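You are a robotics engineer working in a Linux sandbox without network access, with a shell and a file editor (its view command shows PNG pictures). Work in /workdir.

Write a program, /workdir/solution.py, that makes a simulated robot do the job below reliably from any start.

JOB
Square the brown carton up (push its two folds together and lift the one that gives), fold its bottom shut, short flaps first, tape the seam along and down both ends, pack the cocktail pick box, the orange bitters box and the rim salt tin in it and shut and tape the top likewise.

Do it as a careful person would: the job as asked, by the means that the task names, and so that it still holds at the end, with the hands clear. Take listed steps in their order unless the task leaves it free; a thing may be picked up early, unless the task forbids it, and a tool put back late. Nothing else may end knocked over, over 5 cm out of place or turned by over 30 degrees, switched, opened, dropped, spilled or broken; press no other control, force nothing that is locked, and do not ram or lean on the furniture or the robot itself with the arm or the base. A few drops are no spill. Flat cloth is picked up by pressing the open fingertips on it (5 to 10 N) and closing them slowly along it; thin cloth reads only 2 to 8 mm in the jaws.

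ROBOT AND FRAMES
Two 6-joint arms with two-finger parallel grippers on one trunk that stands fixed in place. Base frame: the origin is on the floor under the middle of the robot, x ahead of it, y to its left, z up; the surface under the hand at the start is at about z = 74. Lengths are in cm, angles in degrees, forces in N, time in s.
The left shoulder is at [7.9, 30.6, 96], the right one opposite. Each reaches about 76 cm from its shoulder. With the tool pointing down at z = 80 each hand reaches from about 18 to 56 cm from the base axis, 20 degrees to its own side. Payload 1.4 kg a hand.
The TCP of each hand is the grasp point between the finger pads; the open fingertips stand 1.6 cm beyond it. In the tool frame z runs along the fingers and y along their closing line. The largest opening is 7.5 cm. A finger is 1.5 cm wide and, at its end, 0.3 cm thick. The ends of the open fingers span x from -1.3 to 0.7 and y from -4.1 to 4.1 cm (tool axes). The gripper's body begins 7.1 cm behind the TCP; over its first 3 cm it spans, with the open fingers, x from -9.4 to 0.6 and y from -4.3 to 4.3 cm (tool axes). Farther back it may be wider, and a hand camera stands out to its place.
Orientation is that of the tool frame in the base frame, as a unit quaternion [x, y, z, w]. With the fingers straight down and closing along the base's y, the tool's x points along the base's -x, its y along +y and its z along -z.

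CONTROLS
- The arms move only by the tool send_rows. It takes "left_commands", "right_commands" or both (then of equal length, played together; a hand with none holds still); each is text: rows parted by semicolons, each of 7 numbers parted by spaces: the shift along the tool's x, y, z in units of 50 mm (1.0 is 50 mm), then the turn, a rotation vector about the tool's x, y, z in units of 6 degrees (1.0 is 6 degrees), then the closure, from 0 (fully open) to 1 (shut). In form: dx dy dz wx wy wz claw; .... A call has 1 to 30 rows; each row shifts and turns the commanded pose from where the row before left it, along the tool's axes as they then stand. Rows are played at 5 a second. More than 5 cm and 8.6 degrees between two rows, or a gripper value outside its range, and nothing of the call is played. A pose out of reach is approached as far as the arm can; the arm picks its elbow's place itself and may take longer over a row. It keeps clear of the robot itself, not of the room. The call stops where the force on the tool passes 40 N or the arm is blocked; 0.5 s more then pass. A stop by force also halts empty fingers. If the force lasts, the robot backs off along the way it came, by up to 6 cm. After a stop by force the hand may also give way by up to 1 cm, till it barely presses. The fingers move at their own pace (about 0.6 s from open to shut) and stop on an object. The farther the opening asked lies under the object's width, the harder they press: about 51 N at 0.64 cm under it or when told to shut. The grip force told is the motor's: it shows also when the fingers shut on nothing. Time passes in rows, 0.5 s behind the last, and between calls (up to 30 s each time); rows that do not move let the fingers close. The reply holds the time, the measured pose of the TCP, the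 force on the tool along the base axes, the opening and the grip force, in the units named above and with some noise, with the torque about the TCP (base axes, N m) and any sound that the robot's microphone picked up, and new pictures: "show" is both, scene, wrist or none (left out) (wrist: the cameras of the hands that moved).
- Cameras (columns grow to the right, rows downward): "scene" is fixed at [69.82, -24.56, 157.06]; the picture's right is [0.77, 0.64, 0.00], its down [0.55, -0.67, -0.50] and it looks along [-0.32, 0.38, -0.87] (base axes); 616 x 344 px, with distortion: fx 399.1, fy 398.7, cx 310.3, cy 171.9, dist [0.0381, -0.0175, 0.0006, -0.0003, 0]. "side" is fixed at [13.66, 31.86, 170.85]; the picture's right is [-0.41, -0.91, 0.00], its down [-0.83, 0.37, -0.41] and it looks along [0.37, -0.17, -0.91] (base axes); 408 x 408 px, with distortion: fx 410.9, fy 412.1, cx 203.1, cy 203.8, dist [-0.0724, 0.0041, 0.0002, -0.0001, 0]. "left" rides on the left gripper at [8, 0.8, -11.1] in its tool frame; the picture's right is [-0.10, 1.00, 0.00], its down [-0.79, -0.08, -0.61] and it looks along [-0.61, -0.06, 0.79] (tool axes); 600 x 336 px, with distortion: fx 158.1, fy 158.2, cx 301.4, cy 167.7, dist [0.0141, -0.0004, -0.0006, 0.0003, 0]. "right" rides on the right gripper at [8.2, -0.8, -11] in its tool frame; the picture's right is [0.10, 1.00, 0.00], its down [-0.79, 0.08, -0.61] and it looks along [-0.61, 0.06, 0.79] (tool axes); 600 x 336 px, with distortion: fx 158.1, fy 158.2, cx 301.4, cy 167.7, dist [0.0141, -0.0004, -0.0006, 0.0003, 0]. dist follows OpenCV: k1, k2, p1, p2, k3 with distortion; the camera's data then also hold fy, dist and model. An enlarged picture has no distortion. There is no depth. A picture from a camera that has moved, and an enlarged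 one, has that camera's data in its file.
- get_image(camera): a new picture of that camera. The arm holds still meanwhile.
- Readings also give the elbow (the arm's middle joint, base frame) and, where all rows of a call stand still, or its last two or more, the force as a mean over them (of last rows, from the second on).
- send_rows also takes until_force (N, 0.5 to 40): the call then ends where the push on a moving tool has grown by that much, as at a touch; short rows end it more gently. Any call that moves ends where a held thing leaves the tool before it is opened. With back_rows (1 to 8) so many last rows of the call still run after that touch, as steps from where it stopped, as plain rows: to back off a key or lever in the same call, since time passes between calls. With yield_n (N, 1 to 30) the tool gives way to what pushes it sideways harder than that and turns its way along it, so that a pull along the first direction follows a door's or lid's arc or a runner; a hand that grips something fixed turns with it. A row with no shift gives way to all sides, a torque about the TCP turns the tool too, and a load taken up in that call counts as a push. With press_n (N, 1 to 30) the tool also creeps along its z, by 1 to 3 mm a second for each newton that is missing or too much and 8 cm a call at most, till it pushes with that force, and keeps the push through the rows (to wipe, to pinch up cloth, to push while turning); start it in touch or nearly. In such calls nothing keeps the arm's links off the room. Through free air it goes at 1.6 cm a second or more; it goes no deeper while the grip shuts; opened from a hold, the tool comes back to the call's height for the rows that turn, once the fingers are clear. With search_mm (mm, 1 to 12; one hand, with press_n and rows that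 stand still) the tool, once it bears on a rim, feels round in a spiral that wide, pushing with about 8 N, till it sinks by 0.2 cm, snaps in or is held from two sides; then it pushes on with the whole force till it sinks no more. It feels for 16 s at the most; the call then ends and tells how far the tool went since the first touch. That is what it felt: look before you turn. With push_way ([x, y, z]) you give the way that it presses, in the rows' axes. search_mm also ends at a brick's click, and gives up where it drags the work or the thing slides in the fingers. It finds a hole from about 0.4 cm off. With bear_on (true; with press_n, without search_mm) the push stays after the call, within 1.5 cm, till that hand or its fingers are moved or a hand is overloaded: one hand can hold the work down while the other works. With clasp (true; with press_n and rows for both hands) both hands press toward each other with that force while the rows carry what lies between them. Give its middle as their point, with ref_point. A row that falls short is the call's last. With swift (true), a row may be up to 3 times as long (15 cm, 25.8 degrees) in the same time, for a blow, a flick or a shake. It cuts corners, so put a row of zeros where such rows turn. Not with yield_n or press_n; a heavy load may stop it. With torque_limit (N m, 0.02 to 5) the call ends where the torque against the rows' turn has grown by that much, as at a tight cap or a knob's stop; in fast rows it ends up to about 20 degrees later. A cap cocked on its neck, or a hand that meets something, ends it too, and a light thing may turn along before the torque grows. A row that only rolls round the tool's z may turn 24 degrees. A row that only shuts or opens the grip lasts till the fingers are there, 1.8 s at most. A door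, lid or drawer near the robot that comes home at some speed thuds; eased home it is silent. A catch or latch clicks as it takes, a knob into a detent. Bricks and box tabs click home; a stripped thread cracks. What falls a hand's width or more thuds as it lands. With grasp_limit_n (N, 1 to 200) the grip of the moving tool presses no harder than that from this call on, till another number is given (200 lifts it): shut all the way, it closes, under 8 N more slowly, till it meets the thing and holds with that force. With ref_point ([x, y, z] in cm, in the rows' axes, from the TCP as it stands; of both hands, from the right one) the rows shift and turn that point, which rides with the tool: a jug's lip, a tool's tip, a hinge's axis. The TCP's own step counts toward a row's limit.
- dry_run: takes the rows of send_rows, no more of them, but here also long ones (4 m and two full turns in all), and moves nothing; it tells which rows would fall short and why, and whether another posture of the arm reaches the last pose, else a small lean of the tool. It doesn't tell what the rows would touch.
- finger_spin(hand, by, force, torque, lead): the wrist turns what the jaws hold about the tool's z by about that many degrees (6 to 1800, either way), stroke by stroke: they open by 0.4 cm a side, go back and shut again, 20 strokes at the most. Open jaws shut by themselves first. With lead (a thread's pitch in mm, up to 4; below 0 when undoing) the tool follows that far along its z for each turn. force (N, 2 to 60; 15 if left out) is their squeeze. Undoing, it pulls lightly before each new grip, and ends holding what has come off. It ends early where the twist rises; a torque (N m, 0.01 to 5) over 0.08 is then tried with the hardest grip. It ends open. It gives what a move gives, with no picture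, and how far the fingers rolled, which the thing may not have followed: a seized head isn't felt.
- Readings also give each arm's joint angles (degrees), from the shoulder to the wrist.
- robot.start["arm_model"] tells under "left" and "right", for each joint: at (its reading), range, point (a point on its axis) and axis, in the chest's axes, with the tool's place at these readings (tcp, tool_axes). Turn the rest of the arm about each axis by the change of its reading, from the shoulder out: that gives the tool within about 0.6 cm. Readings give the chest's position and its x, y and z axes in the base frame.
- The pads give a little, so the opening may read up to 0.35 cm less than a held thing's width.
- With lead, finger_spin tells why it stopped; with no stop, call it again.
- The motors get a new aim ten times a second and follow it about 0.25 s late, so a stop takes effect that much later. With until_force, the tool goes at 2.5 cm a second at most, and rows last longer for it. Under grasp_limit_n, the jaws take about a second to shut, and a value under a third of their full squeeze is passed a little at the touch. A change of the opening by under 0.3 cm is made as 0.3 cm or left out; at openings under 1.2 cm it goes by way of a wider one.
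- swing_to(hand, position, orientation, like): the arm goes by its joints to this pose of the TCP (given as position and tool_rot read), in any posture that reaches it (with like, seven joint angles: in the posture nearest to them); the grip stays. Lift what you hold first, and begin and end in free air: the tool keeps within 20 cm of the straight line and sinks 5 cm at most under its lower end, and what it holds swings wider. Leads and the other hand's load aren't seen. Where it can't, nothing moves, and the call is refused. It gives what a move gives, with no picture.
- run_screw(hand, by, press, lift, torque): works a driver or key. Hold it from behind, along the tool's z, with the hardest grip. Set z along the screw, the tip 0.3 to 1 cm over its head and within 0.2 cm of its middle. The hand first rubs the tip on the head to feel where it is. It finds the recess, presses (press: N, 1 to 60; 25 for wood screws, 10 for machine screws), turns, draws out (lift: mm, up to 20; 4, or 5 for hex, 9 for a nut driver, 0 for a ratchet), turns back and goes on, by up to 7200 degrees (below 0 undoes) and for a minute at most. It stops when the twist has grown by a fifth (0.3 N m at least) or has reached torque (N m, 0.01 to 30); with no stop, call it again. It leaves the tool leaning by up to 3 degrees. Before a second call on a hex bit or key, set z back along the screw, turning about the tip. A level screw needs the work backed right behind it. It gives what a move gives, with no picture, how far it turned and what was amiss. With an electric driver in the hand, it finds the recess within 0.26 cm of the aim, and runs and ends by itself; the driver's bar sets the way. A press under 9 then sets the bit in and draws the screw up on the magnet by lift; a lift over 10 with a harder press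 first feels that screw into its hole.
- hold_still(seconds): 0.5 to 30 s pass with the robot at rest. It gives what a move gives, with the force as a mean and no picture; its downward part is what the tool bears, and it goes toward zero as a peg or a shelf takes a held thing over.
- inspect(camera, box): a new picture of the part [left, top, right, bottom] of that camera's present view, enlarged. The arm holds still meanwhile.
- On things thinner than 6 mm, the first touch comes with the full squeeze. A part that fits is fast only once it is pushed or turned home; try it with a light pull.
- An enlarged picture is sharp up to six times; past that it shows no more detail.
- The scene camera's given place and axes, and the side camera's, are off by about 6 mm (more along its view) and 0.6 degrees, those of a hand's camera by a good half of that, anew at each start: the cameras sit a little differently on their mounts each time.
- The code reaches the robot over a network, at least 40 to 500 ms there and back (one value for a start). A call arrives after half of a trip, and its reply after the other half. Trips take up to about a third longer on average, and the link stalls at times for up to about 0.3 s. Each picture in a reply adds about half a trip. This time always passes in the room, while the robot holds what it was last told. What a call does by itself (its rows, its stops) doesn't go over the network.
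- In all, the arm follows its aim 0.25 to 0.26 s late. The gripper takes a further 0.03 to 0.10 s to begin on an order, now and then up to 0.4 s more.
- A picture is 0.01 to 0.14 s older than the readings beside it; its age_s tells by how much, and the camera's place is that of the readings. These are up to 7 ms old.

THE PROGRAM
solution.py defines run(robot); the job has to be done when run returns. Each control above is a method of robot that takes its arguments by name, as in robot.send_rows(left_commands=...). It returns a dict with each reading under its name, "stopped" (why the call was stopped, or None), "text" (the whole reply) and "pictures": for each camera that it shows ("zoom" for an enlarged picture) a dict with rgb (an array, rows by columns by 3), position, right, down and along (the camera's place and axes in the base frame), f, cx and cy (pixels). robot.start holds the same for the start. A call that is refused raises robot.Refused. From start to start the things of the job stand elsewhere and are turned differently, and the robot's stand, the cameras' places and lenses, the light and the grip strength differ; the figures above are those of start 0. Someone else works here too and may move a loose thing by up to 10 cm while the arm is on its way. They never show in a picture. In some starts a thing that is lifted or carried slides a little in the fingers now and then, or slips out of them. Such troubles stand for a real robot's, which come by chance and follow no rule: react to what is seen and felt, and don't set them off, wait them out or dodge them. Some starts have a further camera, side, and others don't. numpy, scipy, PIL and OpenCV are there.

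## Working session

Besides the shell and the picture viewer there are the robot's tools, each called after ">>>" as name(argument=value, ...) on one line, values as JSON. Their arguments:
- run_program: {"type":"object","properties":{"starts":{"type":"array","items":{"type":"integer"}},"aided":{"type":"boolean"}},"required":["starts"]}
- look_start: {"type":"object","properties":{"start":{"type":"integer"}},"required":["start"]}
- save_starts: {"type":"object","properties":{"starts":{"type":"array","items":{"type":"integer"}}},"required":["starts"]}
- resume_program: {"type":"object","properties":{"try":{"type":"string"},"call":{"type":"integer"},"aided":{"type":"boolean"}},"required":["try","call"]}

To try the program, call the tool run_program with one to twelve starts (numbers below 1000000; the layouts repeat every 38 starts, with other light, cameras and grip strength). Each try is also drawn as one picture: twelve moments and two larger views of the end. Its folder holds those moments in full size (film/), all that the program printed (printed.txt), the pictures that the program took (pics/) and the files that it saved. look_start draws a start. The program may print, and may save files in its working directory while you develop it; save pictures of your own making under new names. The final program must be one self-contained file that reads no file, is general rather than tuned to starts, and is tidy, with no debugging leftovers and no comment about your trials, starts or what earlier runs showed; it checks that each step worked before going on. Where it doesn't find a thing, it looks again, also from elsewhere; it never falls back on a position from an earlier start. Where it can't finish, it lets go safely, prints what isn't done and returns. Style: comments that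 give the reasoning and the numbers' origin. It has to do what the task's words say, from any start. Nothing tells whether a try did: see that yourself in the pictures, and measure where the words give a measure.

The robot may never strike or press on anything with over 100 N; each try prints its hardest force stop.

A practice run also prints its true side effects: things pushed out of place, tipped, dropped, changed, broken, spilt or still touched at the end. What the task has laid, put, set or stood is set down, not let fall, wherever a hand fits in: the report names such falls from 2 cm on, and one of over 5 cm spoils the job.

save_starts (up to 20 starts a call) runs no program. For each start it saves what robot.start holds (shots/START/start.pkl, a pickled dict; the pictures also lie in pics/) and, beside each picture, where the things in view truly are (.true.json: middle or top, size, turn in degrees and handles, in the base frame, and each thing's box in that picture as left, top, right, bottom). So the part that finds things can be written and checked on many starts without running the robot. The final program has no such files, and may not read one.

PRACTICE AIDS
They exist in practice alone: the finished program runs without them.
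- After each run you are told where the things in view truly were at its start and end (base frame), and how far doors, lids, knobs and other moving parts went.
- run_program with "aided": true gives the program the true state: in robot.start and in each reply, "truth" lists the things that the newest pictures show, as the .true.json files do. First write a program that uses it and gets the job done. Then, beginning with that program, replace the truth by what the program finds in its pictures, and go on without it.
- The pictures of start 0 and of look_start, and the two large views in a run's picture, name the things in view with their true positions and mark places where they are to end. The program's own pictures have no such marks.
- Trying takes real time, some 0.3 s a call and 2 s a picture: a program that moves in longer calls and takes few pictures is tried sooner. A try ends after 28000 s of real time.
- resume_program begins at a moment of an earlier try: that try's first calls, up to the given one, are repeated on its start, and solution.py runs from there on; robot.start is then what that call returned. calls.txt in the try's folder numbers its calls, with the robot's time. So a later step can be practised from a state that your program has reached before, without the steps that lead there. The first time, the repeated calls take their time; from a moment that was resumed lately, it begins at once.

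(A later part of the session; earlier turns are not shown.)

```bash
cd /workdir; cat src/k_fold.py src/l_handle.py
```

```text
# ---------------------------------------------------------------- folding
# These strokes are laid out at a flap's hinge, with x pointing into the carton and z up.

# The shut fingers are a pyramid. These are its edges, from the tip.
RIDGES = np.array([(x, y, -3.9) for x in (0, -4.4) for y in (-1.4, 1.4)])
CREASE = (35, 22, 35, 22)  # N cm that hold a flap shut
OVERLAP = 2.2  # how far from a flap's edge it is touched
LEVEL, CREASED, DUCKED = 93, 156, 112  # how far a long flap is folded, a short one, and one that is held down under a long one
TRUING = 80  # folded this far, a short flap has pushed a skewed carton nearly square
LETTING_GO = 3  # the number of steps in which a fold ends


def hinge_frame(flap, opening=90):
    return wall_frame(flap, opening) @ shift(0, 0, HINGE[flap])


def folded(folds, flap, fold):
    return [fold if i == flap else other for i, other in enumerate(folds)]


def springs_to(depth):
    """Where a flap comes to rest after it has been held at that angle for some seconds."""
    return .6 * depth


def leaning(turn):
    """How far the fingers' foremost ridge leans toward +x."""
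    ridges = at(turn, RIDGES)
    return angle(ridges[..., 0], ridges[..., 2]).max(-1)


def folding(flap, depth, opening, upper, lower, places=(-3, 0, 3)):
    """The strokes that fold a flap down to depth degrees: one for the flap, one that backs the opposite wall.

    The finger leans over a long flap's edge, for a level push would tip the carton over the other hand.
    Far past level, the jaws straddle the wall and nip the flap against it.
    """
    start, rest, straddle = min(upper[flap], 0), springs_to(depth), depth > 135 or depth == TRUING
    folds = [start, start, *np.linspace(start, depth, int((depth - start) / 13) + 2), max(rest, 80), rest, rest]
    if straddle:
        lean, last, pitch, flip, y = choices((-25, 0, 25, 45), (-8, 0, 8), range(-48, 49, 12), (90, 270), (-4.5, -2, 0, 2, 4.5))
        upright = rx(pitch) @ rz(flip) @ DOWN
    else:
        upright = any_way((8, 22, 36, 50, 65))
        way, lean, y = choices(range(len(upright)), (-25, 0, 25), places)
        upright, last = upright[way.astype(int)], 0
    hinge, opposite, tools, widths, forces = hinge_frame(flap, opening), hinge_frame(flap - 2, opening), [], [], []
    for step, fold in enumerate(folds):
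        pushing, off = 1 < step < len(folds) - LETTING_GO, 2.2 * (step in (0, 1, len(folds) - 1))
        share = np.interp(fold, (20, 80), (0, 1)) if step < len(folds) - LETTING_GO else 1
        turn = ry(share * last + (1 - share) * lean) @ upright
        # A ridge that leans over the flap meets its edge before the tip meets its face.
        slope = 90 - np.clip(leaning(turn), fold, max(fold, 80))
        x, _, z = at(ry(fold), (-.3, 0, FLAP)) + at(ry(max(fold, 30)), -off * EX)
        widths.append(straddle * np.interp(fold, (100, 130, 165), (6.6, 4.4, 1.3)))
        overlap = np.interp(fold, (100, 155), (OVERLAP, 4))
        x, z = x - overlap * cos(slope), z - overlap * sin(slope)
        inner = np.sign(turn[:, 0, 1]) * widths[-1] / 2
        tools.append(hinge @ tips_at(x, y, z, turn) @ shift(0, -inner, 0))
        forces.append(pushing * CREASE[flap] * min(.2 + (fold - start) / 70, 1) / (FLAP - overlap) * at(ry(fold), EX))
    scenes = [carton_model(opening, folded(upper, flap, fold), lower) for fold in folds]
    amiss = (leaning(ry(lean) @ upright) - 44) * (not straddle)
    over = (amiss < 11) & (amiss > (-11 if lower == OPEN else -21))  # on its open flaps, it tips sooner
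    push = Stroke(table_of(tools)[over], scenes, widths, forces @ hinge[:3, :3].T, touching=6, lines=(y - np.median(y))[over],
                  liking=(-np.abs(y) / 40 - np.abs(last) / 80 - np.abs(lean) / 400 - np.abs(amiss) / 150)[over])
    (turns, liking), offs = gripping_turns(), [2.5] + (len(folds) - 2) * [.5] + [2.5]
    way, y = choices(range(len(turns)), np.unique(y))
    back = Stroke(table_of([opposite @ tips_at(-off, -y, -1.7, turns[way.astype(int)]) for off in offs]), scenes, lines=y,
                  liking=liking[way.astype(int)], forces=np.outer(np.maximum(np.array(forces)[:, 0], 0), opposite[:3, 0]))
    return push, back


def ducking(flap, y, back):
    """Back the wall opposite a long flap with one finger, while the other holds down the short flap at y."""
    pitch, lean, yaw, flip = choices(range(20, 71, 7), (-20, -10, 0, 10), (-20, -10, 0, 10, 20), (90, 270))
    turn = ry(lean) @ rz(yaw) @ rx(np.sign(y) * pitch) @ rz(flip) @ DOWN
    steep = leaning(rz(np.sign(y) * 90) @ turn) < 71  # or the finger would come to rest on the short flap's hinge
    stages = np.array([0, 1] + (len(back.scenes) - 4) * [2] + [1, 0])  # straight down at last, or the carton is dragged along
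    low = HINGE[1] - HINGE[0] + at(ry(DUCKED), (-.3, 0, 10.7 - abs(y)))[2]
    tools = [hinge_frame(flap - 2) @ tips_at(*tip, turn) @ shift(0, -2 * np.sign(turn[:, 0, 1]), 0)
             for tip in ((2, -1.7 * y, 3.5), (2.4, -y, 2), (3.2, -y, low))]
    return Stroke(table_of(tools)[steep][:, stages], back.scenes, 4., back.forces - np.outer(stages == 2, 6 * EZ),
                  touching=7, slack=.3, liking=(-np.abs(lean) / 60 - np.abs(yaw) / 100)[steep])


def pinning(flap, scenes):
    """Press a long flap shut, and with it the short ones. The carton is then held by its friction on the table."""
    turn = any_way((8, 22, 36, 50))
    turn = turn[leaning(turn) < 36]
    folds = np.array([28, 65] + (len(scenes) - 4) * [90] + [65, 28])
    return Stroke(table_of([hinge_frame(flap) @ tips_at(*at(ry(fold), (-.5, 0, 4)), turn) for fold in folds]), scenes,
                  forces=np.outer(np.interp(folds, (55, 90), (0, 13)), -EZ), touching=4)


def either_way(bench, strokes, frame):
    """The merit of the best plans for two strokes, whichever hand takes which, and those plans."""
    return max([both_plans(bench, strokes[::way], frame) for way in (1, -1)], key=liked)


def fold_planner(bench, flap, depth):
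    """Over the tall goods, short flap 3 cannot be creased far enough to stay down by itself."""
    if flap % 2 or not bench.packed:
        push, back = folding(flap, depth, **bench.folds)
    elif is_down(bench, flap - 2, LEVEL):
        push, back = folding(flap, depth, **bench.folds, places=[0])
        back = pinning(flap - 2, back.scenes)
    else:
        y = 7.2 * (1 - flap)
        push, back = folding(flap, depth, 90, folded(bench.folds["upper"], 3, DUCKED), SHUT, [.9 * y])
        back = ducking(flap, y, back)
    return lambda frame: either_way(bench, (push, back), frame)


def is_down(bench, flap, depth):
    return bench.folds["upper"][flap] > min(springs_to(depth) - 14, 50)  # lower down, its angle hardly shows


def fold_down(bench, flap, wanted):
    """Fold a flap, and tell whether it has stayed down as far as wanted.

    The first flap trues a skewed carton up. That spreads the long flaps, and shifts the wall that the jaws would nip.
    """
    depth = TRUING if flap % 2 and abs(bench.folds["opening"] - 90) > 17 else wanted
    plans = begin(bench, position(bench, lambda bench: fold_planner(bench, flap, depth)), "fold it")
    doubt = .1
    with bench.attempt(plans):
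        bench.play(plans, STEPS[:2])
        lag = bench.follow(plans, STEPS[2:-LETTING_GO])
        bench.rig.robot.hold_still(seconds=7)  # the crease sets with time
        note(ctruth())
        doubt = -.05 if lag < 2.2 else doubt  # a finger that was held back may have slipped off
        bench.play(plans, STEPS[-LETTING_GO:])
    upper = bench.folds["upper"]
    kept = upper if flap % 2 else np.maximum(upper, (0, 88, 0, 88))  # a long flap keeps the short ones down
    set_carton(bench, upper=folded(upper, flap, 3))
    done = dict(opening=np.clip(bench.folds["opening"], 83, 97), upper=folded(kept, flap, springs_to(depth)), doubt=doubt)
    look(bench, [flap, 0, 2] if depth == TRUING else [flap], 6, [done, dict(upper=folded(upper, flap, 25), doubt=0)])
    return upright(bench) and depth == wanted and is_down(bench, flap, depth)


def fold_pair(bench, depths):
    """Fold two opposite flaps to their depths, the handier one first."""
    tight = 2 * (bench.folds["opening"] < 90)  # the long flap toward which short flap 1 is skewed
    flaps = sorted(depths, key=lambda flap: (flap == tight) / 2 - fold_planner(bench, flap, depths[flap])(bench.poses[CARTON])[0])
    return all(fold_down(bench, flap, depths[flap]) for flap in flaps)


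def fold_shut(bench):
    """The long flaps jam on short ones that stand up at all, so these are creased as far as the goods allow."""
    for _ in range(6):
        stand_up(bench)
        short, upper = {1: 150, 3: 116} if bench.packed else {1: CREASED, 3: CREASED}, bench.folds["upper"]
        covered = max(upper[::2]) > 12 and all(is_down(bench, *fold) for fold in short.items())
        if covered or fold_pair(bench, short):
            if fold_pair(bench, {flap: LEVEL for flap in (0, 2) if not is_down(bench, flap, LEVEL)}):
                return
    raise Trouble("a flap does not stay folded")


def turn_over(bench):
    if bench.folds["lower"] == OPEN:
        set_carton(bench, bench.poses[CARTON] @ ry(180), opening=180 - bench.folds["opening"], upper=OPEN, lower=SHUT)
    stand_up(bench)


# ---------------------------------------------------------------- taking up and setting down

GUN_WEIGHT, GUN_MIDDLE = 3.6, vec(2.5, -.5, 0)
LIFT = 5.
AWAY = shift(0, 0, -100)  # where a thing is in nobody's way
MISSES = [shift(1.5 * cos(way), 1.5 * sin(way), 0) for way in (0, 120, 240)]  # a thing lands a little off its aim


def nearer_hand(t):
    return min(HANDS, key=lambda hand: norm(MOUNT[hand] - place(t)))


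def footprint(bench, name, poses):
    """The balls on which the thing lies in these poses, their radii, and how far they are from the boards."""
    balls = BALLS[name][BALLS[name][:, 3] > RESTS[name] - .1]
    points = at(poses, balls[:, :3])
    return points, balls[:, 3], gaps(points * (1, 1, 0) + TABLE * EZ, bench.solids(*set(bench.poses) - {GUN_BOARD, GIFT_BOARD}))


def laid(bench, name, t):
    """The pose t, brought down on a board or on the table; or half way, if it is across a board's edge."""
    on_board = footprint(bench, name, t)[2] < .1
    return shift(*place(t)[:2], TABLE + RESTS[name] + BOARD * np.mean([on_board.any(), on_board.mean() > .5])) @ rz(heading(t))


def locate(bench, name, hand=None):
    """Find a loose thing anew; if it does not show from here, look for it with that hand's camera."""
    views, model, others = pictures(bench), bench.models[name], bench.solids(name)

    def try_out(guess):
        guess = laid(bench, name, guess)
        x, share, count = fit(lambda x: moved(slid(guess, x), model), (2, 2, 10), views, others)
        return share * (count > 10), laid(bench, name, slid(guess, x))

    for _ in range(3):
        t = bench.poses[name]
        results = [try_out(t)]
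        if first(results[0]) < .5:
            results += [try_out(find(model, views, vec(*place(t)[:2], TABLE + base + RESTS[name]), 16, TURNS[name], others)[0])
                        for base in (BOARD, 0)]
        share, t = max(results, key=first)
        note('locate', name, share, len(results), terr(name, t))
        if share > .35:
            alike = np.round((heading(bench.poses[name]) - heading(t)) / PERIODS[name]) * PERIODS[name]
            bench.poses[name] = t @ rz(alike)
            return
        views += tour(bench, hand or nearer_hand(t), place(bench.poses[name]), 3)
    raise Trouble(f"the {name} is lost from sight")


def grasping(name, tools, liking=0., grasps=None):
    """Come down on a thing with open jaws. Played backward, it is letting go."""
    above = shift(0, 0, LIFT) @ tools
    return Stroke(table_of([above, shift(0, 0, LIFT / 2) @ tools, tools]), 3 * [MODELS[name]], min(WIDTHS[name] + 2.6, WIDE),
                  touching=10, liking=liking, grasps=np.arange(len(tools)) if grasps is None else grasps)


@functools.cache
def grasp_tools(name):
    """The ways to hold a thing, as the tool's poses in its frame, and how they are liked.

    Leaning sideways, the hand reaches farther. Its hold is then good enough only to fetch the thing.
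    """
    along, heights = {TAPE_GUN: ((-6.5, -8, -10), [-1.6]), PICKS: (np.arange(-3, 3.1, .75), [-.3]),
                      BITTERS: (range(-3, 4), (-.4, .7)), SALT: ([-.2], (-.4, .6))}[name]
    gun = name == TAPE_GUN
    square = choices(along, heights, (0, 180) if gun else [0], (-50, -40, -30, -20, -10, *range(0, 33, 4)), [0])
    leaning = (choices(along, heights, (0, 180), range(-30, 31, 10), (-20, 20)) if gun
               else choices([0], [0], [0], range(-45, 31, 15), (-30, -18, 18, 30)))
    x, z, yaw, pitch, lean = np.hstack([square, leaning]) if gun or name == BITTERS else square
    return (tips_at(x, HANDLE_Y * gun, z, rz(yaw) @ rx(lean) @ ry(pitch) @ DOWN),
            -np.abs(pitch) / 300 - np.abs(x) / 40 - (z - z.min()) / 12 - np.abs(lean) / 100)


@functools.cache
def any_grasp(name):
    tools, liking = grasp_tools(name)
    grasps, alike = choices(range(len(tools)), range(0, 360, PERIODS[name]))
    grasps = grasps.astype(int)
    stroke = grasping(name, rz(alike) @ tools[grasps], liking[grasps], grasps)
    if name == TAPE_GUN:  # its hard grip tilts it if the jaws lean, so that is the last resort
        stroke.merit = np.minimum(stroke.merit, 1 - 2 * np.abs(stroke.tools[:, -1, 2, 1]))
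    return stroke


def matching(takes, leaves):
    """The merit of the best plans for taking and for leaving a thing that hold it alike, and those plans."""
    best = {plan.grasp: plan for plan in leaves[::-1]}
    pairs = [(plan, best[plan.grasp]) for plan in takes if plan.grasp in best]
    return max([(min(a.merit, b.merit), (a, b)) for a, b in pairs], key=liked, default=(-1, ()))


def reach_for(bench, name, planner):
    """Bring a hand over the thing, and see that it has stayed put meanwhile. Returns the planner's plans."""
    for _ in range(4):
        t = bench.poses[name]
        merit, plans = planner(t)
        if not plans:
            raise Trouble(f"the hands cannot get at the {name}")
        note('take', name, merit, plans[0].hand)
        bench.ready(plans[0])
        locate(bench, name, plans[0].hand)
        change = bench.poses[name] @ inv(t)
        if norm(at(change @ t, BALLS[name][:, :3]) - at(t, BALLS[name][:, :3])).max() < 1.2:
            plans[0].frames = change @ plans[0].frames
            bench.ready(plans[0])
            return plans
    raise Trouble(f"the {name} does not stay put")


def take(bench, name, plan):
    rig, hand, t = bench.rig, plan.hand, bench.poses[name]
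    bench.play([plan])
    bench.grip({hand: 0}, grasp_limit_n=200 if name == TAPE_GUN else 15)  # the goods' boxes are thin
    held = inv(plan.frames[-1] @ plan.tools[-1]) @ t
    bench.held[hand] = name, held, plan
    if not holds(bench, hand):
        del bench.held[hand]
        bench.grip({hand: WIDE})
        bench.play([plan], STEPS[::-1])
        raise Trouble(f"the fingers have missed the {name}")
    bench.homes.setdefault(name, bench.poses.pop(name))
    bench.cargo[hand] = np.vstack([cargo_of(name, shift(0, 0, slide) @ held) for slide in (0, 3)])  # it may slide that far
    rig.borne[hand] = [(at(held, GUN_MIDDLE), GUN_WEIGHT * EZ) if name == TAPE_GUN else (place(held), EZ)]
    rig.move({hand: bench.postures(plan)[::-1]}, 5)


def cargo_of(name, held):
    return np.column_stack([at(held, BALLS[name][:, :3]), BALLS[name][:, 3]])


def holds(bench, hand):
    """Tell whether the jaws are as wide as the thing. The pads give a little; jaws that lean on it stay wider."""
    name, held, _ = bench.held[hand]
    return -.6 < bench.rig.opening(hand) - WIDTHS[name] < .4 + 2.5 * abs(held[1, 2])


def let_go(bench, hand, width, t):
    """Open the jaws, and note the pose in which the thing is left."""
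    bench.poses[bench.held.pop(hand)[0]] = t
    bench.cargo[hand], bench.rig.borne[hand] = NOTHING, []
    for opening in (0, width, width):  # first the arm ceases to bear the weight, or it would spring up
        with contextlib.suppress(Blocked):
            bench.rig.move({hand: [bench.rig.aim[hand]]}, 4, widths={hand: opening})


def set_down(bench, plan):
    """The hand stops where it feels the table, since the thing may have slid down in the fingers."""
    bench.clear_way(plan)
    bench.go(plan.hand, bench.postures(plan)[0], 15)
    try:
        bench.rig.move({plan.hand: bench.postures(plan)}, 2.5, until_force=12)
    except Blocked:
        note('touched down', bench.lag(plan, -1), bench.rig.force(plan.hand))
        if norm(bench.lag(plan, -1)) > 4:
            raise
    let_go(bench, plan.hand, plan.stroke.widths[-1], plan.frames[-1])
    bench.play([plan], STEPS[-2::-1], 8)


def empty_hands(bench):
    """Put what is still held back where it was taken from, and find what has fallen."""
    for hand, (name, held, plan) in list(bench.held.items()):
        if holds(bench, hand):
            with contextlib.suppress(Trouble):
                bench.stand_by(OTHER[hand], plan)
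            set_down(bench, plan)
        else:
            let_go(bench, hand, WIDE, laid(bench, name, bench.rig.tool(hand) @ held))
            bench.draw_back()
            locate(bench, name)


def fetching(bench, name, hand, start):
    """The planner for taking the thing from the start to some goal."""
    def plans(t):
        return bench.plans(hand, any_grasp(name), t, [name], 200)

    takes = plans(start)
    return lambda goal: matching(takes, takes and plans(goal))


def transfer(bench, name, goal):
    plans = reach_for(bench, name, lambda t: max([fetching(bench, name, hand, t)(goal) for hand in HANDS], key=liked))
    take(bench, name, plans[0])
    set_down(bench, plans[1])
    locate(bench, name)


def resting_places(bench, name):
    """Poses in which the thing lies free, wholly on a board or wholly on the table; roomy and near ones first."""
    t, balls = bench.poses[name], BALLS[name]
    x, y, turn, base = choices(range(-30, 31, 2), range(-30, 31, 2), np.arange(0, PERIODS[name], 20) - PERIODS[name] // 40 * 20, (0, BOARD))
    poses = shift(t[0, 3] + x, t[1, 3] + y, TABLE + base + RESTS[name]) @ rz(heading(t) + turn)
    foot, radii, off_boards = footprint(bench, name, poses)
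    room = np.minimum.reduce([
        np.where(base > 0, 9 * (off_boards.max(1) < .1), (off_boards - radii).min(1) + 1), gaps(foot, bench.off_table).min(1) - .5,
        (gaps(at(poses, balls[:, :3]), bench.solids(name, GUN_BOARD, GIFT_BOARD) + bench.walls + TRUNK) - balls[:, 3]).min(1)])
    order = np.argsort(np.hypot(x, y) + np.abs(turn) / 15 + 100 * (room < 3))
    return poses[order[room[order] > 1.2]]


def judges_of_place(bench, name, planner):
    """How well the planner likes the thing near a goal, and how well a hand can bring it there."""
    fetchers = [fetching(bench, name, hand, bench.poses[name]) for hand in HANDS]
    return [lambda goal, miss=miss: planner(goal @ miss)[0] for miss in MISSES] + [lambda goal: max(fetch(goal)[0] for fetch in fetchers)]


def relocate(bench, name, planner):
    """Lay the thing where the planner likes it clearly better. Tells whether there was such a place."""
    t = bench.poses[name]
    goal, better = best_of(resting_places(bench, name), judges_of_place(bench, name, planner), .7)
    note('fetch', name, better, goal is not None and (place(goal) - place(t), heading(goal) - heading(t)))
    if goal is None or better < planner(t)[0] + .1:
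        return False
    transfer(bench, name, goal)
    return True


def leaving_free(name, other, bench):
    """The planner that tells how well a pose of the other thing lets the hands get at the named one."""
    def plan(t):
        return max([best_plan(supposing(bench, {other: t}), hand, any_grasp(name), bench.poses[name], [name]) for hand in HANDS], key=first)
    return plan


def make_room(bench, name):
    """If one of the goods or the carton keeps the hands from the thing, move that away. Tells whether it did."""
    for other in [other for other in (*GOODS, CARTON) if other in bench.poses and other != name]:
        planner = leaving_free(name, other, bench)
        if planner(bench.poses[other])[1] or not planner(AWAY)[1]:
            continue
        if other == CARTON:
            position(bench, functools.partial(leaving_free, name, CARTON))
            raise Trouble(f"the {name} lies too close to the carton")  # the step has to be planned anew
        return relocate(bench, other, planner)
    return False


def within_reach(bench, name, planner):
    """If the planner cannot well take the thing where it lies, lay it where it can."""
    for _ in range(3):
        if planner(bench.poses[name])[0] > .3 or not (make_room(bench, name) or relocate(bench, name, planner)):
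            return
```

```bash
cd /workdir; cat src/m_tape.py src/n_pack.py
```

```text
# ---------------------------------------------------------------- taping
# The seam's frame lies on the shut flaps, with x the way that the gun travels.

SEAM = shift(0, 0, HINGE[0] + THICK / 2) @ rz(90)
END, LEG = 10.5 + THICK, 5.5  # the end walls' outer faces, and how far the tape goes down them
# Only with the hand's camera toward its nose can the wrist hang the gun nose down.
# Held square, the gun tapes in the most places; the hand reaches farther if it leans.
GUN_GRASPS = shift(-4.6, HANDLE_Y, 0) @ ry(vec(0, 15, -15)) @ rz(180) @ DOWN
PRESSING, CUTTING = 4, 4  # the number of steps in which the long flaps are pressed shut, and in which the tape is finished and cut
NEAR_EDGE, FAR_EDGE = 8, 3  # the steps that take the roller round the edges


def gun_stroke(steps, scene, held, liking):
    """Each step is the roller's (x, z), how far the nose points forward, and the roller's (x, z) force."""
    tools = [SEAM @ shift(x, 0, z) @ ry(-lean) @ aligned_to(-EZ, EY) @ pose(-ROLLER) @ inv(held) for x, z, lean, *_ in steps]
    return Stroke(table_of(tools), len(steps) * [scene], forces=[SEAM[:3, :3] @ (ahead, 0, up) for *_, ahead, up in steps],
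                  touch=at(held, ROLLER), cargo=cargo_of(TAPE_GUN, held), liking=liking)


def taping(bench, held):
    """The strokes of the hand that holds the carton and of the gun: at the near end, along the top, at the far end.

    The tape sticks only under a few newtons, more than the carton's friction on the table takes.
    So the other hand presses on the flaps ahead of the gun at first, and beside it at last.
    """
    upper, lower, r = bench.folds["upper"], bench.folds["lower"], ROLLER_RADIUS
    shut = carton_model(90, SHUT, lower)
    near, far = vec(8, 16, 25), vec(-56, -64, -72)  # so that the gun's frame and its blade clear the end walls
    # At an edge, the roller is let round it before the push changes direction, or it would catch there.
    steps = PRESSING * [(-END - r - 3, -LEG, near, 0, 0)] + [
        (-END - r - .5, -LEG, near, 0, 0), (-END - r, -LEG, near, 6, 0), (-END - r, -3.7, near, 6, 1), (-END - r, -.5, near, 6, 1),
        (-END - r, r, near, 4, 1), (-END + 1.3, r + .2, near, 0, 0), (-END + 1.7, r, near, 0, -7), (-5.5, r, near, 0, -8)]
    y, yaw, pitch, flip = choices((0, 2, 4), (-30, -15, 0, 15, 30), range(-60, 61, 15), (90, 270))
    holding = [(7.2, 7, 0), (7.2, 3.2, 2), (6, 1.7, 10)] + (len(steps) - 3) * [(5, .3, 15)]
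    ahead = Stroke(table_of([tips_at(0, y, SEAM[2, 3] + z, rz(yaw) @ rx(pitch) @ rz(flip) @ DOWN) for _, z, _ in holding]),
                   [carton_model(90, np.maximum(upper, fold), lower) for fold in (0, 54, 70)] + (len(steps) - 3) * [shut],
                   [width for width, *_ in holding], [-force * EZ for *_, force in holding], touching=4, liking=-np.abs(yaw) / 150 - y / 15)
    near_end = ahead, gun_stroke(steps, shut, held, -np.abs(near - 16) / 100)

    steps = [(-5, r, 12, 0, -8), (-1, r, -10, 0, -9), (3.5, r, -35, 0, -8), (8, r, far, 0, -6)]
    top = gun_stroke(steps, shut, held, -np.abs(far + 64) / 100)

    steps = 2 * [(8, r, far, 0, -6)] + [
        (END - .6, r, far, 0, -6), (END + r + .2, -1.5, far, 0, 0), (END + r, -1.8, far, -4, -1), (END + r, -2.8, far, -4, -1),
        (END + r, -LEG, far, -4, 0), (END + r, -LEG, -45, -4, 0), (END + r + .9, -LEG, -26, -3, 0), (END + r + 3.5, -LEG, -26, 0, 0)]
    turn = any_way((8, 22, 38, 52, 66))
    way, x, y = choices(range(len(turn)), (-5.2, 0, 5.2), (-5.5, -2, 2, 6))
    heights = [3] + (len(steps) - 1) * [.3]
    beside = Stroke(table_of([tips_at(x, y, SEAM[2, 3] + z, turn[way.astype(int)]) for z in heights]), len(steps) * [shut],
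                    forces=[-14 * (z < 1) * EZ for z in heights], liking=-np.abs(x) / 40 - np.abs(y - 1) / 30)
    return near_end, top, (beside, gun_stroke(steps, shut, held, -np.abs(far + 64) / 100))


def gun_taking(bench, grasp, t):
    return best_plan(bench, RIGHT, grasping(TAPE_GUN, grasp[None]), t, [TAPE_GUN])


def seam_planner(held, bench):
    """The planner for taping from whichever end is handier. Its plans are those for the near end."""
    (near_end, top, far_end), things = taping(bench, held), (CARTON, TAPE_GUN)

    def plan(frame):
        merit = 1
        for stroke in (far_end[1], near_end[1], top):
            if (merit := min(merit, best_plan(bench, RIGHT, stroke, frame, things)[0])) < 0:
                return -1, ()
        near, plans = both_plans(bench, near_end, frame, things)
        merit = min(merit, near, both_plans(bench, far_end, frame, things, None)[0] if plans else -1)
        return (merit, plans) if merit > 0 else (-1, ())
    return lambda frame: max(plan(frame), plan(frame @ rz(180)), key=first)


def has_run(bench):
    """Tell whether, since this was last asked, the tape was heard running off the roll without parting."""
    heard, bench.rig.heard = bench.rig.heard, ""
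    return "rip" in heard and "snap" not in heard


def round_edge(bench, plans, step, way):
    """The tape's pull may hold the roller back at an edge. It is urged on that way until it is round it."""
    gun = plans[-1]
    for urge in range(6):
        gun.extra_force = urge * (gun.frames[0] @ SEAM)[:3, :3] @ way
        bench.play(plans, STEPS[step - (not urge):step + 1], speed=4)
        note('edge', urge, bench.lag(gun, step))
        if bench.lag(gun, step)[2] * (way[2] - way[0]) < .8:
            break
    gun.extra_force = np.zeros(3)


def has_slid(bench):
    """Tell whether the gun has slid away from the hand's camera. By 1.5 cm, the roll's red hub would look under 6.5 cm wide."""
    view, hub = bench.rig.view(RIGHT), bench.rig.tool(RIGHT) @ bench.held[RIGHT][1] @ HUB
    redness = view.read(view.chroma, view.project(at(hub, ground((0, 0), 27, 0)[:28] / 5))) @ (1, -1)
    note('hub', (redness > .28).sum(1).max() / 5)
    return (redness > .28).sum(1).max() / 5 < 6.5


def start_strip(bench, plans):
    """Press the flaps shut, and tape up the near end and on to them. If the tape does not take, both hands draw back."""
    holder, gun = plans
    bench.play(plans, STEPS[:PRESSING], speed=4)
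    bench.play(plans, STEPS[PRESSING:NEAR_EDGE - 1], speed=3)
    bench.rig.heard = ""  # the tape parts and starts anew where it leaves the bottom's strip
    bench.play(plans, [NEAR_EDGE - 1], speed=4)
    on_wall = has_run(bench)
    round_edge(bench, plans, NEAR_EDGE, EZ)
    bench.play(plans, STEPS[NEAR_EDGE + 1:], speed=4)
    ran = [on_wall, has_run(bench) and norm(bench.lag(gun, -1)) < 3]
    note(ran, bench.lag(gun, -1), ctruth())
    if not all(ran):
        gun.frames, gun.extra_force = gun.frames @ pose(SEAM[:3, :3] @ (-1, 0, 1.2)), -gun.forces()  # backward, the roller would dig in
        bench.play([gun], STEPS[::-1])
    bench.play([holder], STEPS[:1])
    return ran


def end_strip(bench, plans):
    """Tape down the far end and cut the tape; without the holding hand, if that is in the way. Tells whether all went well."""
    holder, gun = plans
    bench.grip({LEFT: 0})
    bench.play([gun], STEPS[:1])
    try:
        bench.go(LEFT, bench.postures(holder)[0])
        bench.play(plans, STEPS[:2], speed=4)
        round_edge(bench, plans, FAR_EDGE, EX)
        bench.play(plans, STEPS[FAR_EDGE + 1:-CUTTING], speed=4)
    except Trouble as reason:
        note('UNHELD', reason)
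        plans = [gun]
        bench.snagged([holder])
        bench.back_out([LEFT])
        bench.stand_by(LEFT, gun)
        round_edge(bench, plans, FAR_EDGE, EX)
    whole = has_run(bench)
    note(whole, bench.lag(gun, -CUTTING - 1), ctruth())
    with contextlib.suppress(Blocked):  # the robot may leave out the last bit, where the arms are closest
        bench.play(plans, STEPS[-CUTTING:], speed=4)
    with bench.attempt(plans):
        if holder in plans:
            bench.play([holder], STEPS[:1])
        bench.stand_by(LEFT, gun)
    return whole


def lay_strip(bench):
    """One pass of the gun. Tells for each stretch of its way whether the tape has run in one piece."""
    held = bench.held[RIGHT][1]
    plans = begin(bench, seam_planner(held, bench), "tape it")
    (_, top, far_end), frame = taping(bench, held), plans[0].frames[0]
    along, last = best_plan(bench, RIGHT, top, frame)[1], both_plans(bench, far_end, frame, most=None)[1]
    if not along or not last:
        raise Trouble("the gun cannot get along the seam")
    if has_slid(bench):
        raise Trouble("the gun has slid in the fingers")
    if not all(ran := start_strip(bench, plans)):
        return ran
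    set_carton(bench, upper=SHUT)
    bench.stand_by(LEFT, along[0])
    bench.play(along, STEPS[:], speed=4)
    return ran + [has_run(bench), end_strip(bench, last)]


def shows_tape(bench, views, face, along):
    """Tell whether a band along the x of this face of the carton is of a clearly stronger colour than the card beside it.

    If the views do not show the face, a hand's camera is brought round to it. What none can see is given the benefit of the doubt.
    """
    face, (x, y) = bench.poses[CARTON] @ face, np.meshgrid(along, (-1.2, 1.2, -5, 5))
    points, middle, side = at(face, np.stack([x, y, 0 * x], -1)), at(face, np.mean(along) * EX), face[:3, 2]

    def more_views():
        for slant, hand in itertools.product((55, 74), HANDS):
            for posture in lookouts(bench, hand, middle, 2, side, slant):
                with contextlib.suppress(Trouble):
                    bench.go(hand, posture)
                    view = bench.rig.view(hand)
                    bench.stand_by(hand)
                    yield [view]

    for some in itertools.chain([views], more_views()):
        if some := [view for view in some if unit(place(view.eye) - middle) @ side > cos(75)]:
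            strength = np.ma.array([norm(view.read(view.chroma, view.project(points))) for view in some],
                                   mask=[~view.shows(points, bench.solids(CARTON)) for view in some])
            ratios = strength[:, :2] / np.ma.median(strength[:, 2:], (1, 2), keepdims=True)
            if ratios.count() > len(along):
                note('tape ratio', float(np.ma.median(ratios)), *[view.camera for view in some])
                return np.ma.median(ratios) > 1.2
    note('tape unseen')
    return True


def is_taped(bench):
    views = look(bench, alternatives=[dict(upper=(54, 90, 54, 90))])
    halves = [(rz(turn) @ SEAM, np.arange(1, 10., 2)) for turn in (0, 180)]
    legs = [(face @ shift(END, 0, 0) @ ry(90), np.linspace(2.5, 3.7, 5)) for face, _ in halves]
    return all(shows_tape(bench, views, *band) for band in halves + legs)


def side_by_side(bench, grasp, frame, t):
    """The plan for taking the gun in the pose t, with the carton in that frame."""
    balls = BALLS[TAPE_GUN]
    if (gaps(at(t, balls[:, :3]), moved(frame, bench.models[CARTON])) - balls[:, 3]).min() < 1:
        return -1, ()
    return gun_taking(supposing(bench, {CARTON: frame}), grasp, t)


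def station_planner(grasp, rests, bench):
    """The planner for taping in a place that leaves the gun free to be taken in all the poses of some rest."""
    seam = seam_planner(inv(grasp), bench)

    def plan(frame):
        merit, plans = seam(frame)
        free = plans and any(all(side_by_side(bench, grasp, frame, t)[1] for t in rest) for rest in rests)
        return (merit, plans) if free else (-1, ())
    return plan


def lay_out(bench):
    """Bring the gun and the carton to places that suit one way of holding the gun. Returns the planner for taking it so."""
    for grasp in GUN_GRASPS:
        taking = functools.partial(gun_taking, bench, grasp)
        if taking(bench.poses[TAPE_GUN])[0] < .3:  # the gun is moved first, since the carton may hem it in
            judges, gunless = judges_of_place(bench, TAPE_GUN, taking), supposing(bench, {TAPE_GUN: AWAY})
            rests = (t @ MISSES for t in resting_places(bench, TAPE_GUN) if all(judge(t) > .3 for judge in judges))
            planning = functools.partial(station_planner, grasp, list(itertools.islice(rests, 60)))
            spot = working_place(gunless, planning)
            if planning(gunless)(spot)[1]:
                within_reach(bench, TAPE_GUN, functools.partial(side_by_side, bench, grasp, spot))
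        t = bench.poses[TAPE_GUN]
        if taking(t)[1] and position(bench, functools.partial(station_planner, grasp, [[t]]))(bench.poses[CARTON])[1]:
            return taking
    raise Trouble("there is no room for taping")


def tape_seam(bench):
    for _ in range(3):
        fold_shut(bench)
        rest, = reach_for(bench, TAPE_GUN, lay_out(bench))
        take(bench, TAPE_GUN, rest)
        ran = lay_strip(bench)
        set_down(bench, rest)
        bench.draw_back()
        if is_taped(bench) and all(ran):
            set_carton(bench, upper=SHUT)
            return
        if upright(bench) and not any(ran):  # a flap may stand up farther than the pictures tell
            fold_pair(bench, {0: LEVEL, 2: LEVEL})
    raise Trouble("the tape does not stick")


def put_gun_back(bench):
    home, t = bench.homes[TAPE_GUN], bench.poses[TAPE_GUN]
    if norm(place(t) - place(home)) > 2 or abs(wrap(heading(t) - heading(home))) > 12:
        transfer(bench, TAPE_GUN, home)


# ---------------------------------------------------------------- packing
# The whole hand goes into the carton. It fits only lengthwise, and leaning toward the middle line.
# The two tall goods keep out of the sweep of the short flap at -y, so that this can be creased deep.

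FLOOR = -HINGE[1] + THICK / 2
RIM = HINGE[0] + FLAP
BERTHS = {PICKS: (-3.2, -3.5), BITTERS: (2.1, 2), SALT: (-3.4, 6.1)}  # or mirrored across the middle line


def berth(name, side):
    x, y = BERTHS[name]
    return shift(side * x, y, FLOOR + RESTS[name]) @ rz(90)


def packing(bench, name, side):
    """Lower the thing on the middle line, then swing it out to its berth.

    Above the rim the hand may be tilted, since the arm cannot hold it upright so high. The thing
    is let go a little above the floor, which keeps the hand's camera off the rim.
    """
    tools, goal = grasp_tools(name)[0], berth(name, side)
    ways, yaws = ([180], (11, 17, 23)) if name == SALT else ((0, 180), [0])
    grasps, way, yaw, lean, drop, entry = choices(np.flatnonzero((tools[:, 0, 2] < 0) & (tools[:, 1, 2] == 0)), ways, yaws, vec(-6, 0, 6) + {PICKS: 21, BITTERS: 8, SALT: 11}[name], (1, 1.5), range(0, 360, 60))
    grasps, steps, outward = grasps.astype(int), [], np.sign(goal[0, 3])
    for lift in np.linspace(RIM - FLOOR + 2.5, 0, 12):
        out, high = np.interp(lift, (2.5, 9), (1, 0)), np.interp(lift, (11, 19), (0, 1))
        steps.append(shift(goal[0, 3] * out, goal[1, 3] * (1 - high / 2), goal[2, 3] + lift + drop)
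                     @ rz(entry) @ rx(18 * high) @ rz(-entry) @ ry(-outward * out * lean)
                     @ rz(90 + way - outward * out * yaw) @ tools[grasps])
    scene = bench.models[CARTON] + [part for other in GOODS[:GOODS.index(name)] for part in moved(berth(other, side), MODELS[other])]
    return Stroke(table_of(steps), len(steps) * [scene], WIDTHS[name] + .8, touching=0, liking=-drop / 4, grasps=grasps, slack=.3)


def packing_planner(bench):
    """The planner for the goods that are still out. In place of plans, it tells how the berths are best laid out."""
    layouts = [(0, bench.side)] if bench.packed else list(itertools.product((0, 180), (1, -1)))
    names = [name for name in GOODS if name not in bench.packed]
    strokes = {side: [packing(bench, name, side) for name in names] for _, side in layouts[:2]}
    near = nearer_hand(bench.poses[names[0]])
    weights = {near: 1, OTHER[near]: .6}  # the other hand may need the goods passed over

    def plan(frame):
        def judge(index, layout):
            hand, (turn, side) = layout
            return weights[hand] * best_plan(bench, hand, strokes[side][index], frame @ rz(turn))[0]

        layout, merit = best_of(itertools.product(HANDS, layouts), [functools.partial(judge, i) for i in range(len(names))])
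        return (merit, layout[1]) if layout else (-1, layouts[0])
    return plan


def lower_in(bench, name):
    stand_up(bench)
    turn, bench.side = position(bench, packing_planner)(bench.poses[CARTON])[1]
    turn_frame(bench, turn)
    stroke = packing(bench, name, bench.side)
    packs = {hand: bench.plans(hand, stroke, bench.poses[CARTON], most=999) for hand in HANDS}

    def planner(t):
        return max([matching(bench.plans(hand, any_grasp(name), t, [name], 999), packs[hand]) for hand in HANDS], key=liked)

    within_reach(bench, name, planner)
    taking, plan = reach_for(bench, name, planner)
    take(bench, name, taking)
    bench.clear_way(plan)
    bench.go(plan.hand, bench.postures(plan)[0], 15)
    look(bench)
    plan.frames = np.broadcast_to(bench.poses[CARTON], plan.tools.shape)
    bench.rig.move({plan.hand: bench.postures(plan)}, 6)
    if not holds(bench, plan.hand):
        raise Trouble(f"the {name} has slipped")
    t = bench.poses[CARTON] @ berth(name, bench.side)
    let_go(bench, plan.hand, plan.stroke.widths[-1], t)
    bench.play([plan], STEPS[::-1], 7)
    _, share, count = fit(lambda x: moved(slid(t, x), MODELS[name]), (2, 2, 10), look(bench), bench.solids(name))
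    note('packed', name, share, count, terr(name, t))
    if count > 30 and share < .2:  # mostly, the walls hide much of it
        locate(bench, name)


def put_in(bench, name):
    def inside():
        return (np.abs(place(inv(bench.poses[CARTON]) @ bench.poses[name])) < (7.5, 10.5, 9)).all()

    if not inside():
        lower_in(bench, name)
    if not inside():
        raise Trouble(f"the {name} is not in the carton")
    bench.packed[name] = bench.poses.pop(name)
```

```bash
cd /workdir/dev; cat A; ls ../runs | tail -14; grep -n "edge\|\[True\|\[False\|== s\|hub\|heard" ../runs/092_start228/log.txt | sed -n 1,90p | cut -c1-150
```

```text
#!/bin/bash
# A run from to [width] [f]: compact aided log
awk -v a=$2 -v b=$3 '$1+0>=a && $1+0<=b' /workdir/runs/$1/log.txt | sed -E 's/err \[[^]]*\] //; s/\[\] *//; s/\.\]/]/g; s/[(),'"'"']//g; s/array|np\.float64//g; s/  +/ /g; s/\[ /[/g; s/ \]/]/g; s/ \[left right\]//' | grep -v "${5:-follow}\|heard rip$\|heard rip rip\|^[0-9]* *$\|mend\|look \[[0-9. ]\{1,4\}\] \[[-0. 123]*\]" | cut -c1-${4:-150}
090_start227
091_start227
092_start228
092_start229
092_start230
092_start232
092_start233
092_start237
092_start240
092_start244
092_start255
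092_start257
092_start258
092_start263
1:0 == s0 find the things 0s cpu 0
7:66 == s1 square the carton up 112s cpu 13
16:98 == s2 fold its bottom shut 171s cpu 15
84:220 == s3 tape the bottom 403s cpu 30
100:276 hub 7.60
101:278    heard rip
102:279    heard rip
103:280    heard rip
104:280 edge 0 [ 4.   0.1 -0.9]
105:281    heard rip
106:281 [True, np.False_] [-4.5  0.9  2.6] |C 42.8 16.9 86.6 y 167.0 t 90 W 92 b 92 92 90 90 t 0 - - 2
107:283    heard snap
114:315 hub 7.40
115:317    heard rip
116:318    heard rip
117:319 edge 0 [ 3.9 -0.2 -0.9]
118:320    heard rip, rip
119:320 [True, np.False_] [-4.6  1.1  2.7] |C 41.9 17.1 86.6 y 166.0 t 90 W 92 b 92 92 90 90 t 0 - - 2
120:322    heard snap
127:353 hub 7.60
128:355    heard rip
129:356    heard rip
130:357 edge 0 [ 4.1 -0.1 -0.9]
131:358    heard rip, rip
132:358 [True, np.False_] [-4.6  1.2  2.7] |C 41.1 17.2 86.6 y 165.0 t 90 W 92 b 92 92 90 90 t 0 - - 2
133:359    heard rip, snap
148:414 hub 7.80
149:416    heard rip
150:417    heard rip
151:418 edge 0 [ 3.8 -0.3 -0.9]
152:419    heard rip, rip
153:419 [True, np.False_] [-4.7  1.1  2.7] |C 43.1 16.9 86.6 y 165.0 t 90 W 92 b 92 92 90 90 t 0 - - 1
154:420    heard rip
155:421    heard snap
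162:452 hub 7.60
163:454    heard rip
164:455    heard rip
165:456 edge 0 [ 3.9 -0.4 -0.6]
166:457    heard rip, rip
167:457 [True, np.True_] [-0.9 -0.3  0.1] |C 42.4 17.0 86.6 y 163.0 t 90 W 92 b 92 92 90 90 t 0 - - 0
168:460    heard rip, rip, rip
169:461    heard rip, rip, rip
170:462    heard rip, rip
171:467    heard rip
172:467 edge 0 [-0.9 -0.8 -2.4]
173:468 edge 1 [-0.5 -1.2 -2.4]
174:469 edge 2 [ 0.9 -1.5 -0.5]
175:470    heard rip
177:471    heard rip, snap
183:490 == s4 turn it over 1219s cpu 74
200:534 == s5 pack the cocktail pick box 1311s cpu 78
212:577 == s6 pack the orange bitters box 1477s cpu 116
218:602 == s7 pack the rim salt tin 1522s cpu 117
224:628 == s8 fold its top shut 1563s cpu 119
282:727 == s9 tape the top 1744s cpu 126
293:763 hub 7.60
294:765    heard rip, snap, rip
295:766    heard rip
296:767 edge 0 [ 3.8 -1.3 -0.7]
297:768    heard rip, rip
298:768 [True, np.True_] [-0.8 -0.3 -0.1] |C 42.5 -1.5 79.2 y 149.0 t 90 W 92 b - - - - t 90 90 90 90
299:771    heard rip, rip
300:772    heard rip, rip, rip
301:773    heard rip, rip, rip
302:778    heard rip
303:778 edge 0 [-0.2 -0.8 -0.8]
304:779 edge 1 [ 0.3 -1.  -0.3]
305:780    heard rip
307:781    heard rip, snap, rip, snap
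313:800 == s10 put the tape gun back 2133s cpu 182
```

```bash
cd /workdir/dev; cat t70.py; cat t80.py; ./A 092_start228 255 285 170; python3 t70.py 092_start228 276 283 right "red tape gun" | cut -c1-200; python3 t70.py 092_start228 452 458 right "red tape gun" | cut -c1-200
```

```text
"""t70 run a b hand: readings per call"""
from lib import *
run,a,b_,h=sys.argv[1],int(sys.argv[2]),int(sys.argv[3]),sys.argv[4]
name=sys.argv[5] if len(sys.argv)>5 else 'tape gun'
calls,_=pickle.load(open(f'/workdir/runs/{run}/calls.pkl','rb'));b=load(run+'/end.pkl')
np.set_printoptions(precision=1)
for n,k,r in calls:
    if a<=n<=b_ and k=='send_rows':
        b.rig.reply=r;T={t['name']:t for t in r.get('truth',[])};g=T.get(name) or T.get('red '+name) or {}
        print(n,place(b.rig.tool(h)),b.rig.tool(h)[:3,2],vec(*r[h+'_ft_force']),r[h+'_width'],r[h+'_gripper_force'],np.int32(b.rig.read(h)),g.get('centre'),g.get('yaw'),g.get('tilt'),(r.get('stopped') or '')[:30])
"""near-leg passes: roll torque, what was heard, true roller gap"""
from lib import *
for run in sorted(sum((glob.glob('/workdir/runs/'+r+'*/calls.pkl') for r in sys.argv[1:]),[])):
    run=run[14:-10];calls,_=pickle.load(open(f'/workdir/runs/{run}/calls.pkl','rb'));C={n:r for n,k,r in calls};st='';k=0
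    for line in open(f'/workdir/runs/{run}/log.txt'):
        w=line.split()
        if len(w)>2 and w[1]=='==': st=w[2];k=0
        if len(w)>1 and w[1]=='hub':
            n=int(w[0]);k+=1
            if k>4 or n+4 not in C or 'right_position' not in C[n+4] or norm(vec(*C[n+3]['right_position'])-C[n+2]['right_position'])>5: continue
            out=[]
            for m in range(n+1,n+5):
                r=C[m];R=Rotation.from_quat(r['right_tool_rot']).as_matrix()
                out.append('%5.2f %-4s'%(vec(*r['right_wrist_torque'])@R[:,2],''.join(x[0] for x in str(r.get('heard','')).replace(',',' ').split())))
            print(run[9:],st,*out)
256 look [8.1 2.9] [0.6 0.1] 92.42 1.1 |C 43.7 16.8 86.6 y 169.0 t 90 W 92 b 92 92 53 53 t 0 0 0 2
256 take tape gun 1.00 right
263 locate tape gun 0.74 1 0.8
267 tape it 0.99
276 hub 7.60
280 edge 0 [4. 0.1 -0.9]
281 [True np.False_] [-4.5 0.9 2.6] |C 42.8 16.9 86.6 y 167.0 t 90 W 92 b 92 92 90 90 t 0 - - 2
283 heard snap
277 [ 64.8   4.5 103.8] [0.2 1.  0. ] [-4.9 -1.5 -4.7] 2.18 50.8 [ 17  65  35 -17  59  24] [65.7, 3.6, 98.7] 168.0 90 
278 [ 60.9   5.5 104.8] [ 0.2  1.  -0. ] [ 5.7 -1.2 -5.7] 2.18 51.8 [ 19  54  52 -21  60  26] [62.4, 4.7, 99.8] 172.0 89 
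279 [ 60.8   5.5 108.1] [ 0.2  1.  -0. ] [ 5.4 -1.3 -6.6] 2.18 50.9 [ 19  54  46 -15  60  26] [62.2, 4.6, 103.1] 171.0 89 
280 [ 60.    5.5 109.8] [ 0.1  1.  -0. ] [-2.9 -0.7 -4.7] 2.18 51.5 [ 19  54  41 -10  62  30] [60.6, 4.8, 104.7] 174.0 89 
281 [ 57.2   6.  108.5] [ 0.3  1.  -0. ] [ 8.9  0.6 -4.1] 2.18 51.1 [ 22  38  71 -24  52  14] [59.9, 5.3, 103.8] 173.0 89 
282 [ 62.8   4.9 109.4] [ 0.2  1.  -0. ] [-4.9 -1.1 -4.4] 2.18 50.7 [18 62 27 -2 59 24] [63.5, 3.9, 104.3] 171.0 89 
283 [65.4  4.1 96.4] [ 0.2  1.  -0.1] [ 2.1  0.5 -3.4] 2.18 50.9 [17 74 27 -6 59 23] [65.1, 2.8, 91.2] 179.0 84 
453 [ 62.9   3.1 103.8] [0.3 1.  0. ] [-5.4 -0.9 -5.4] 2.18 51.0 [ 17  52  59 -27  55  23] [64.2, 2.9, 98.7] 165.0 90 
454 [ 59.2   4.3 104.8] [ 0.2  1.  -0. ] [ 4.  -1.3 -6.5] 2.18 51.3 [ 19  45  69 -29  56  25] [60.9, 3.8, 99.5] 169.0 89 
455 [ 59.2   4.3 108.2] [ 0.2  1.  -0. ] [ 7.1 -0.2 -5. ] 2.18 50.9 [ 19  44  63 -22  56  25] [60.9, 3.8, 102.9] 169.0 89 
456 [ 58.4   4.5 109.5] [ 0.2  1.  -0. ] [-0.2 -0.2 -5.4] 2.18 51.3 [ 19  43  60 -17  57  28] [59.4, 4.2, 104.3] 171.0 88 
457 [ 54.2   5.6 110.2] [0.3 1.  0. ] [4.  0.8 6.6] 2.18 51.2 [ 23  30  82 -29  49  23] [56.0, 5.3, 105.4] 162.0 90 
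458 [ 54.2   5.6 110.2] [0.3 1.  0. ] [2.9 0.1 7.4] 2.18 51.4 [ 23  30  82 -29  49  23] [56.0, 5.3, 105.4] 162.0 90 
```

```bash
cd /workdir/runs; for d in 092_*; do echo $d; grep -h -A3 "edge 0" $d/log.txt | grep "edge\|\[True\|\[False" | cut -d'|' -f1 | sed 's/np\.//g' | tr '\n' ';' | cut -c1-420; echo; done
```

```text
092_start228
280 edge 0 [ 4.   0.1 -0.9];281 [True, False_] [-4.5  0.9  2.6] ;319 edge 0 [ 3.9 -0.2 -0.9];320 [True, False_] [-4.6  1.1  2.7] ;357 edge 0 [ 4.1 -0.1 -0.9];358 [True, False_] [-4.6  1.2  2.7] ;418 edge 0 [ 3.8 -0.3 -0.9];419 [True, False_] [-4.7  1.1  2.7] ;456 edge 0 [ 3.9 -0.4 -0.6];457 [True, True_] [-0.9 -0.3  0.1] ;467 edge 0 [-0.9 -0.8 -2.4];468 edge 1 [-0.5 -1.2 -2.4];469 edge 2 [ 0.9 -1.5 -0.5];767 edge 0 [

092_start229
318 edge 0 [ 3.8 -1.  -0.7];319 [True, True_] [-0.7  0.1  0.5] ;329 edge 0 [-0.1 -0.3 -0.5];663 edge 0 [ 3.9 -1.6 -0.7];664 [True, True_] [-0.7  0.3  0.3] ;674 edge 0 [-0.1 -0.3 -0.8];

092_start230
311 edge 0 [ 3.8 -1.  -0.6];312 [True, True_] [-0.6 -0.   0.5] ;322 edge 0 [-0.  -0.6 -0.4];747 edge 0 [ 3.8 -0.7 -0.3];748 [True, True_] [-1.4 -0.5  0.3] ;758 edge 0 [-0.5 -0.9 -0.5];800 edge 0 [ 3.8 -1.   0. ];801 [True, True_] [-0.8 -0.4  0.7] ;811 edge 0 [-0.2 -0.7  0.1];

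092_start232
293 edge 0 [ 3.8 -1.3 -0.7];294 [True, True_] [-0.5  0.3  0.4] ;304 edge 0 [ 0.2 -0.2 -0.1];633 edge 0 [ 3.1 -1.5 -0.7];634 [True, True_] [-0.8  0.1 -0.1] ;644 edge 0 [-0.  -0.1 -0.8];

092_start233
310 edge 0 [ 3.8 -0.3 -0.9];311 [True, True_] [-0.9  0.2  0.4] ;321 edge 0 [-0.2 -0.1 -0.5];602 edge 0 [ 3.4 -1.8 -0.9];603 [True, True_] [-0.5  0.5  0.3] ;613 edge 0 [-0.   0.2 -0.3];

092_start237

092_start240
347 edge 0 [ 5.1 -1.7 -1.4];348 [True, True_] [-1.   0.6  0.4] ;358 edge 0 [-0.9  0.7 -2.1];359 edge 1 [ 0.3 -0.7 -0.8];360 edge 2 [ 0.8 -1.3 -0.3];678 edge 0 [ 4.9 -1.3 -1.1];679 [True, True_] [-1.3  0.3  0.4] ;689 edge 0 [-0.3 -0.1 -0.6];

092_start244
371 edge 0 [ 4.7  0.3 -0.7];372 [True, True_] [-0.8  0.   0.4] ;382 edge 0 [-0.1 -0.5 -0.9];383 edge 1 [ 0.4 -0.6 -0.3];753 edge 0 [ 4.5 -0.1 -0.7];754 [True, True_] [-0.4 -0.1  0.6] ;764 edge 0 [ 0.1 -0.7 -0.4];

092_start255
308 edge 0 [ 4.1 -0.8 -1. ];309 [True, True_] [-0.5  0.2  0.6] ;319 edge 0 [-0.1 -0.3 -0. ];616 edge 0 [ 3.7 -1.3 -0.7];617 [False, False] [-4.   2.1  0.8] ;737 edge 0 [ 3.7 -1.5 -0.3];738 [True, True_] [-0.5  0.4  0.5] ;748 edge 0 [-0.1  0.  -0.4];

092_start257
281 edge 0 [ 3.4 -1.2 -0.7];282 [True, True_] [-1.   0.4 -0.1] ;292 edge 0 [-1.3  0.5 -2.3];293 edge 1 [-0.3 -0.8 -0.9];294 edge 2 [ 0.5 -1.3  0.2];617 edge 0 [ 2.7 -2.  -0.6];618 [True, True_] [-0.7  0.5  0.1] ;628 edge 0 [-1.2  1.  -2.2];629 edge 1 [-1.2  0.7 -2.2];630 edge 2 [-0.4 -1.3  0. ];

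092_start258
294 edge 0 [ 4.3 -0.2 -0.7];295 [True, True_] [-0.8  0.1  0.3] ;305 edge 0 [ 0.  -0.1 -0.1];640 edge 0 [ 4.2 -0.8 -0.6];641 [True, True_] [-0.8  0.5  0.5] ;651 edge 0 [-0.   0.2 -0. ];

092_start263
```

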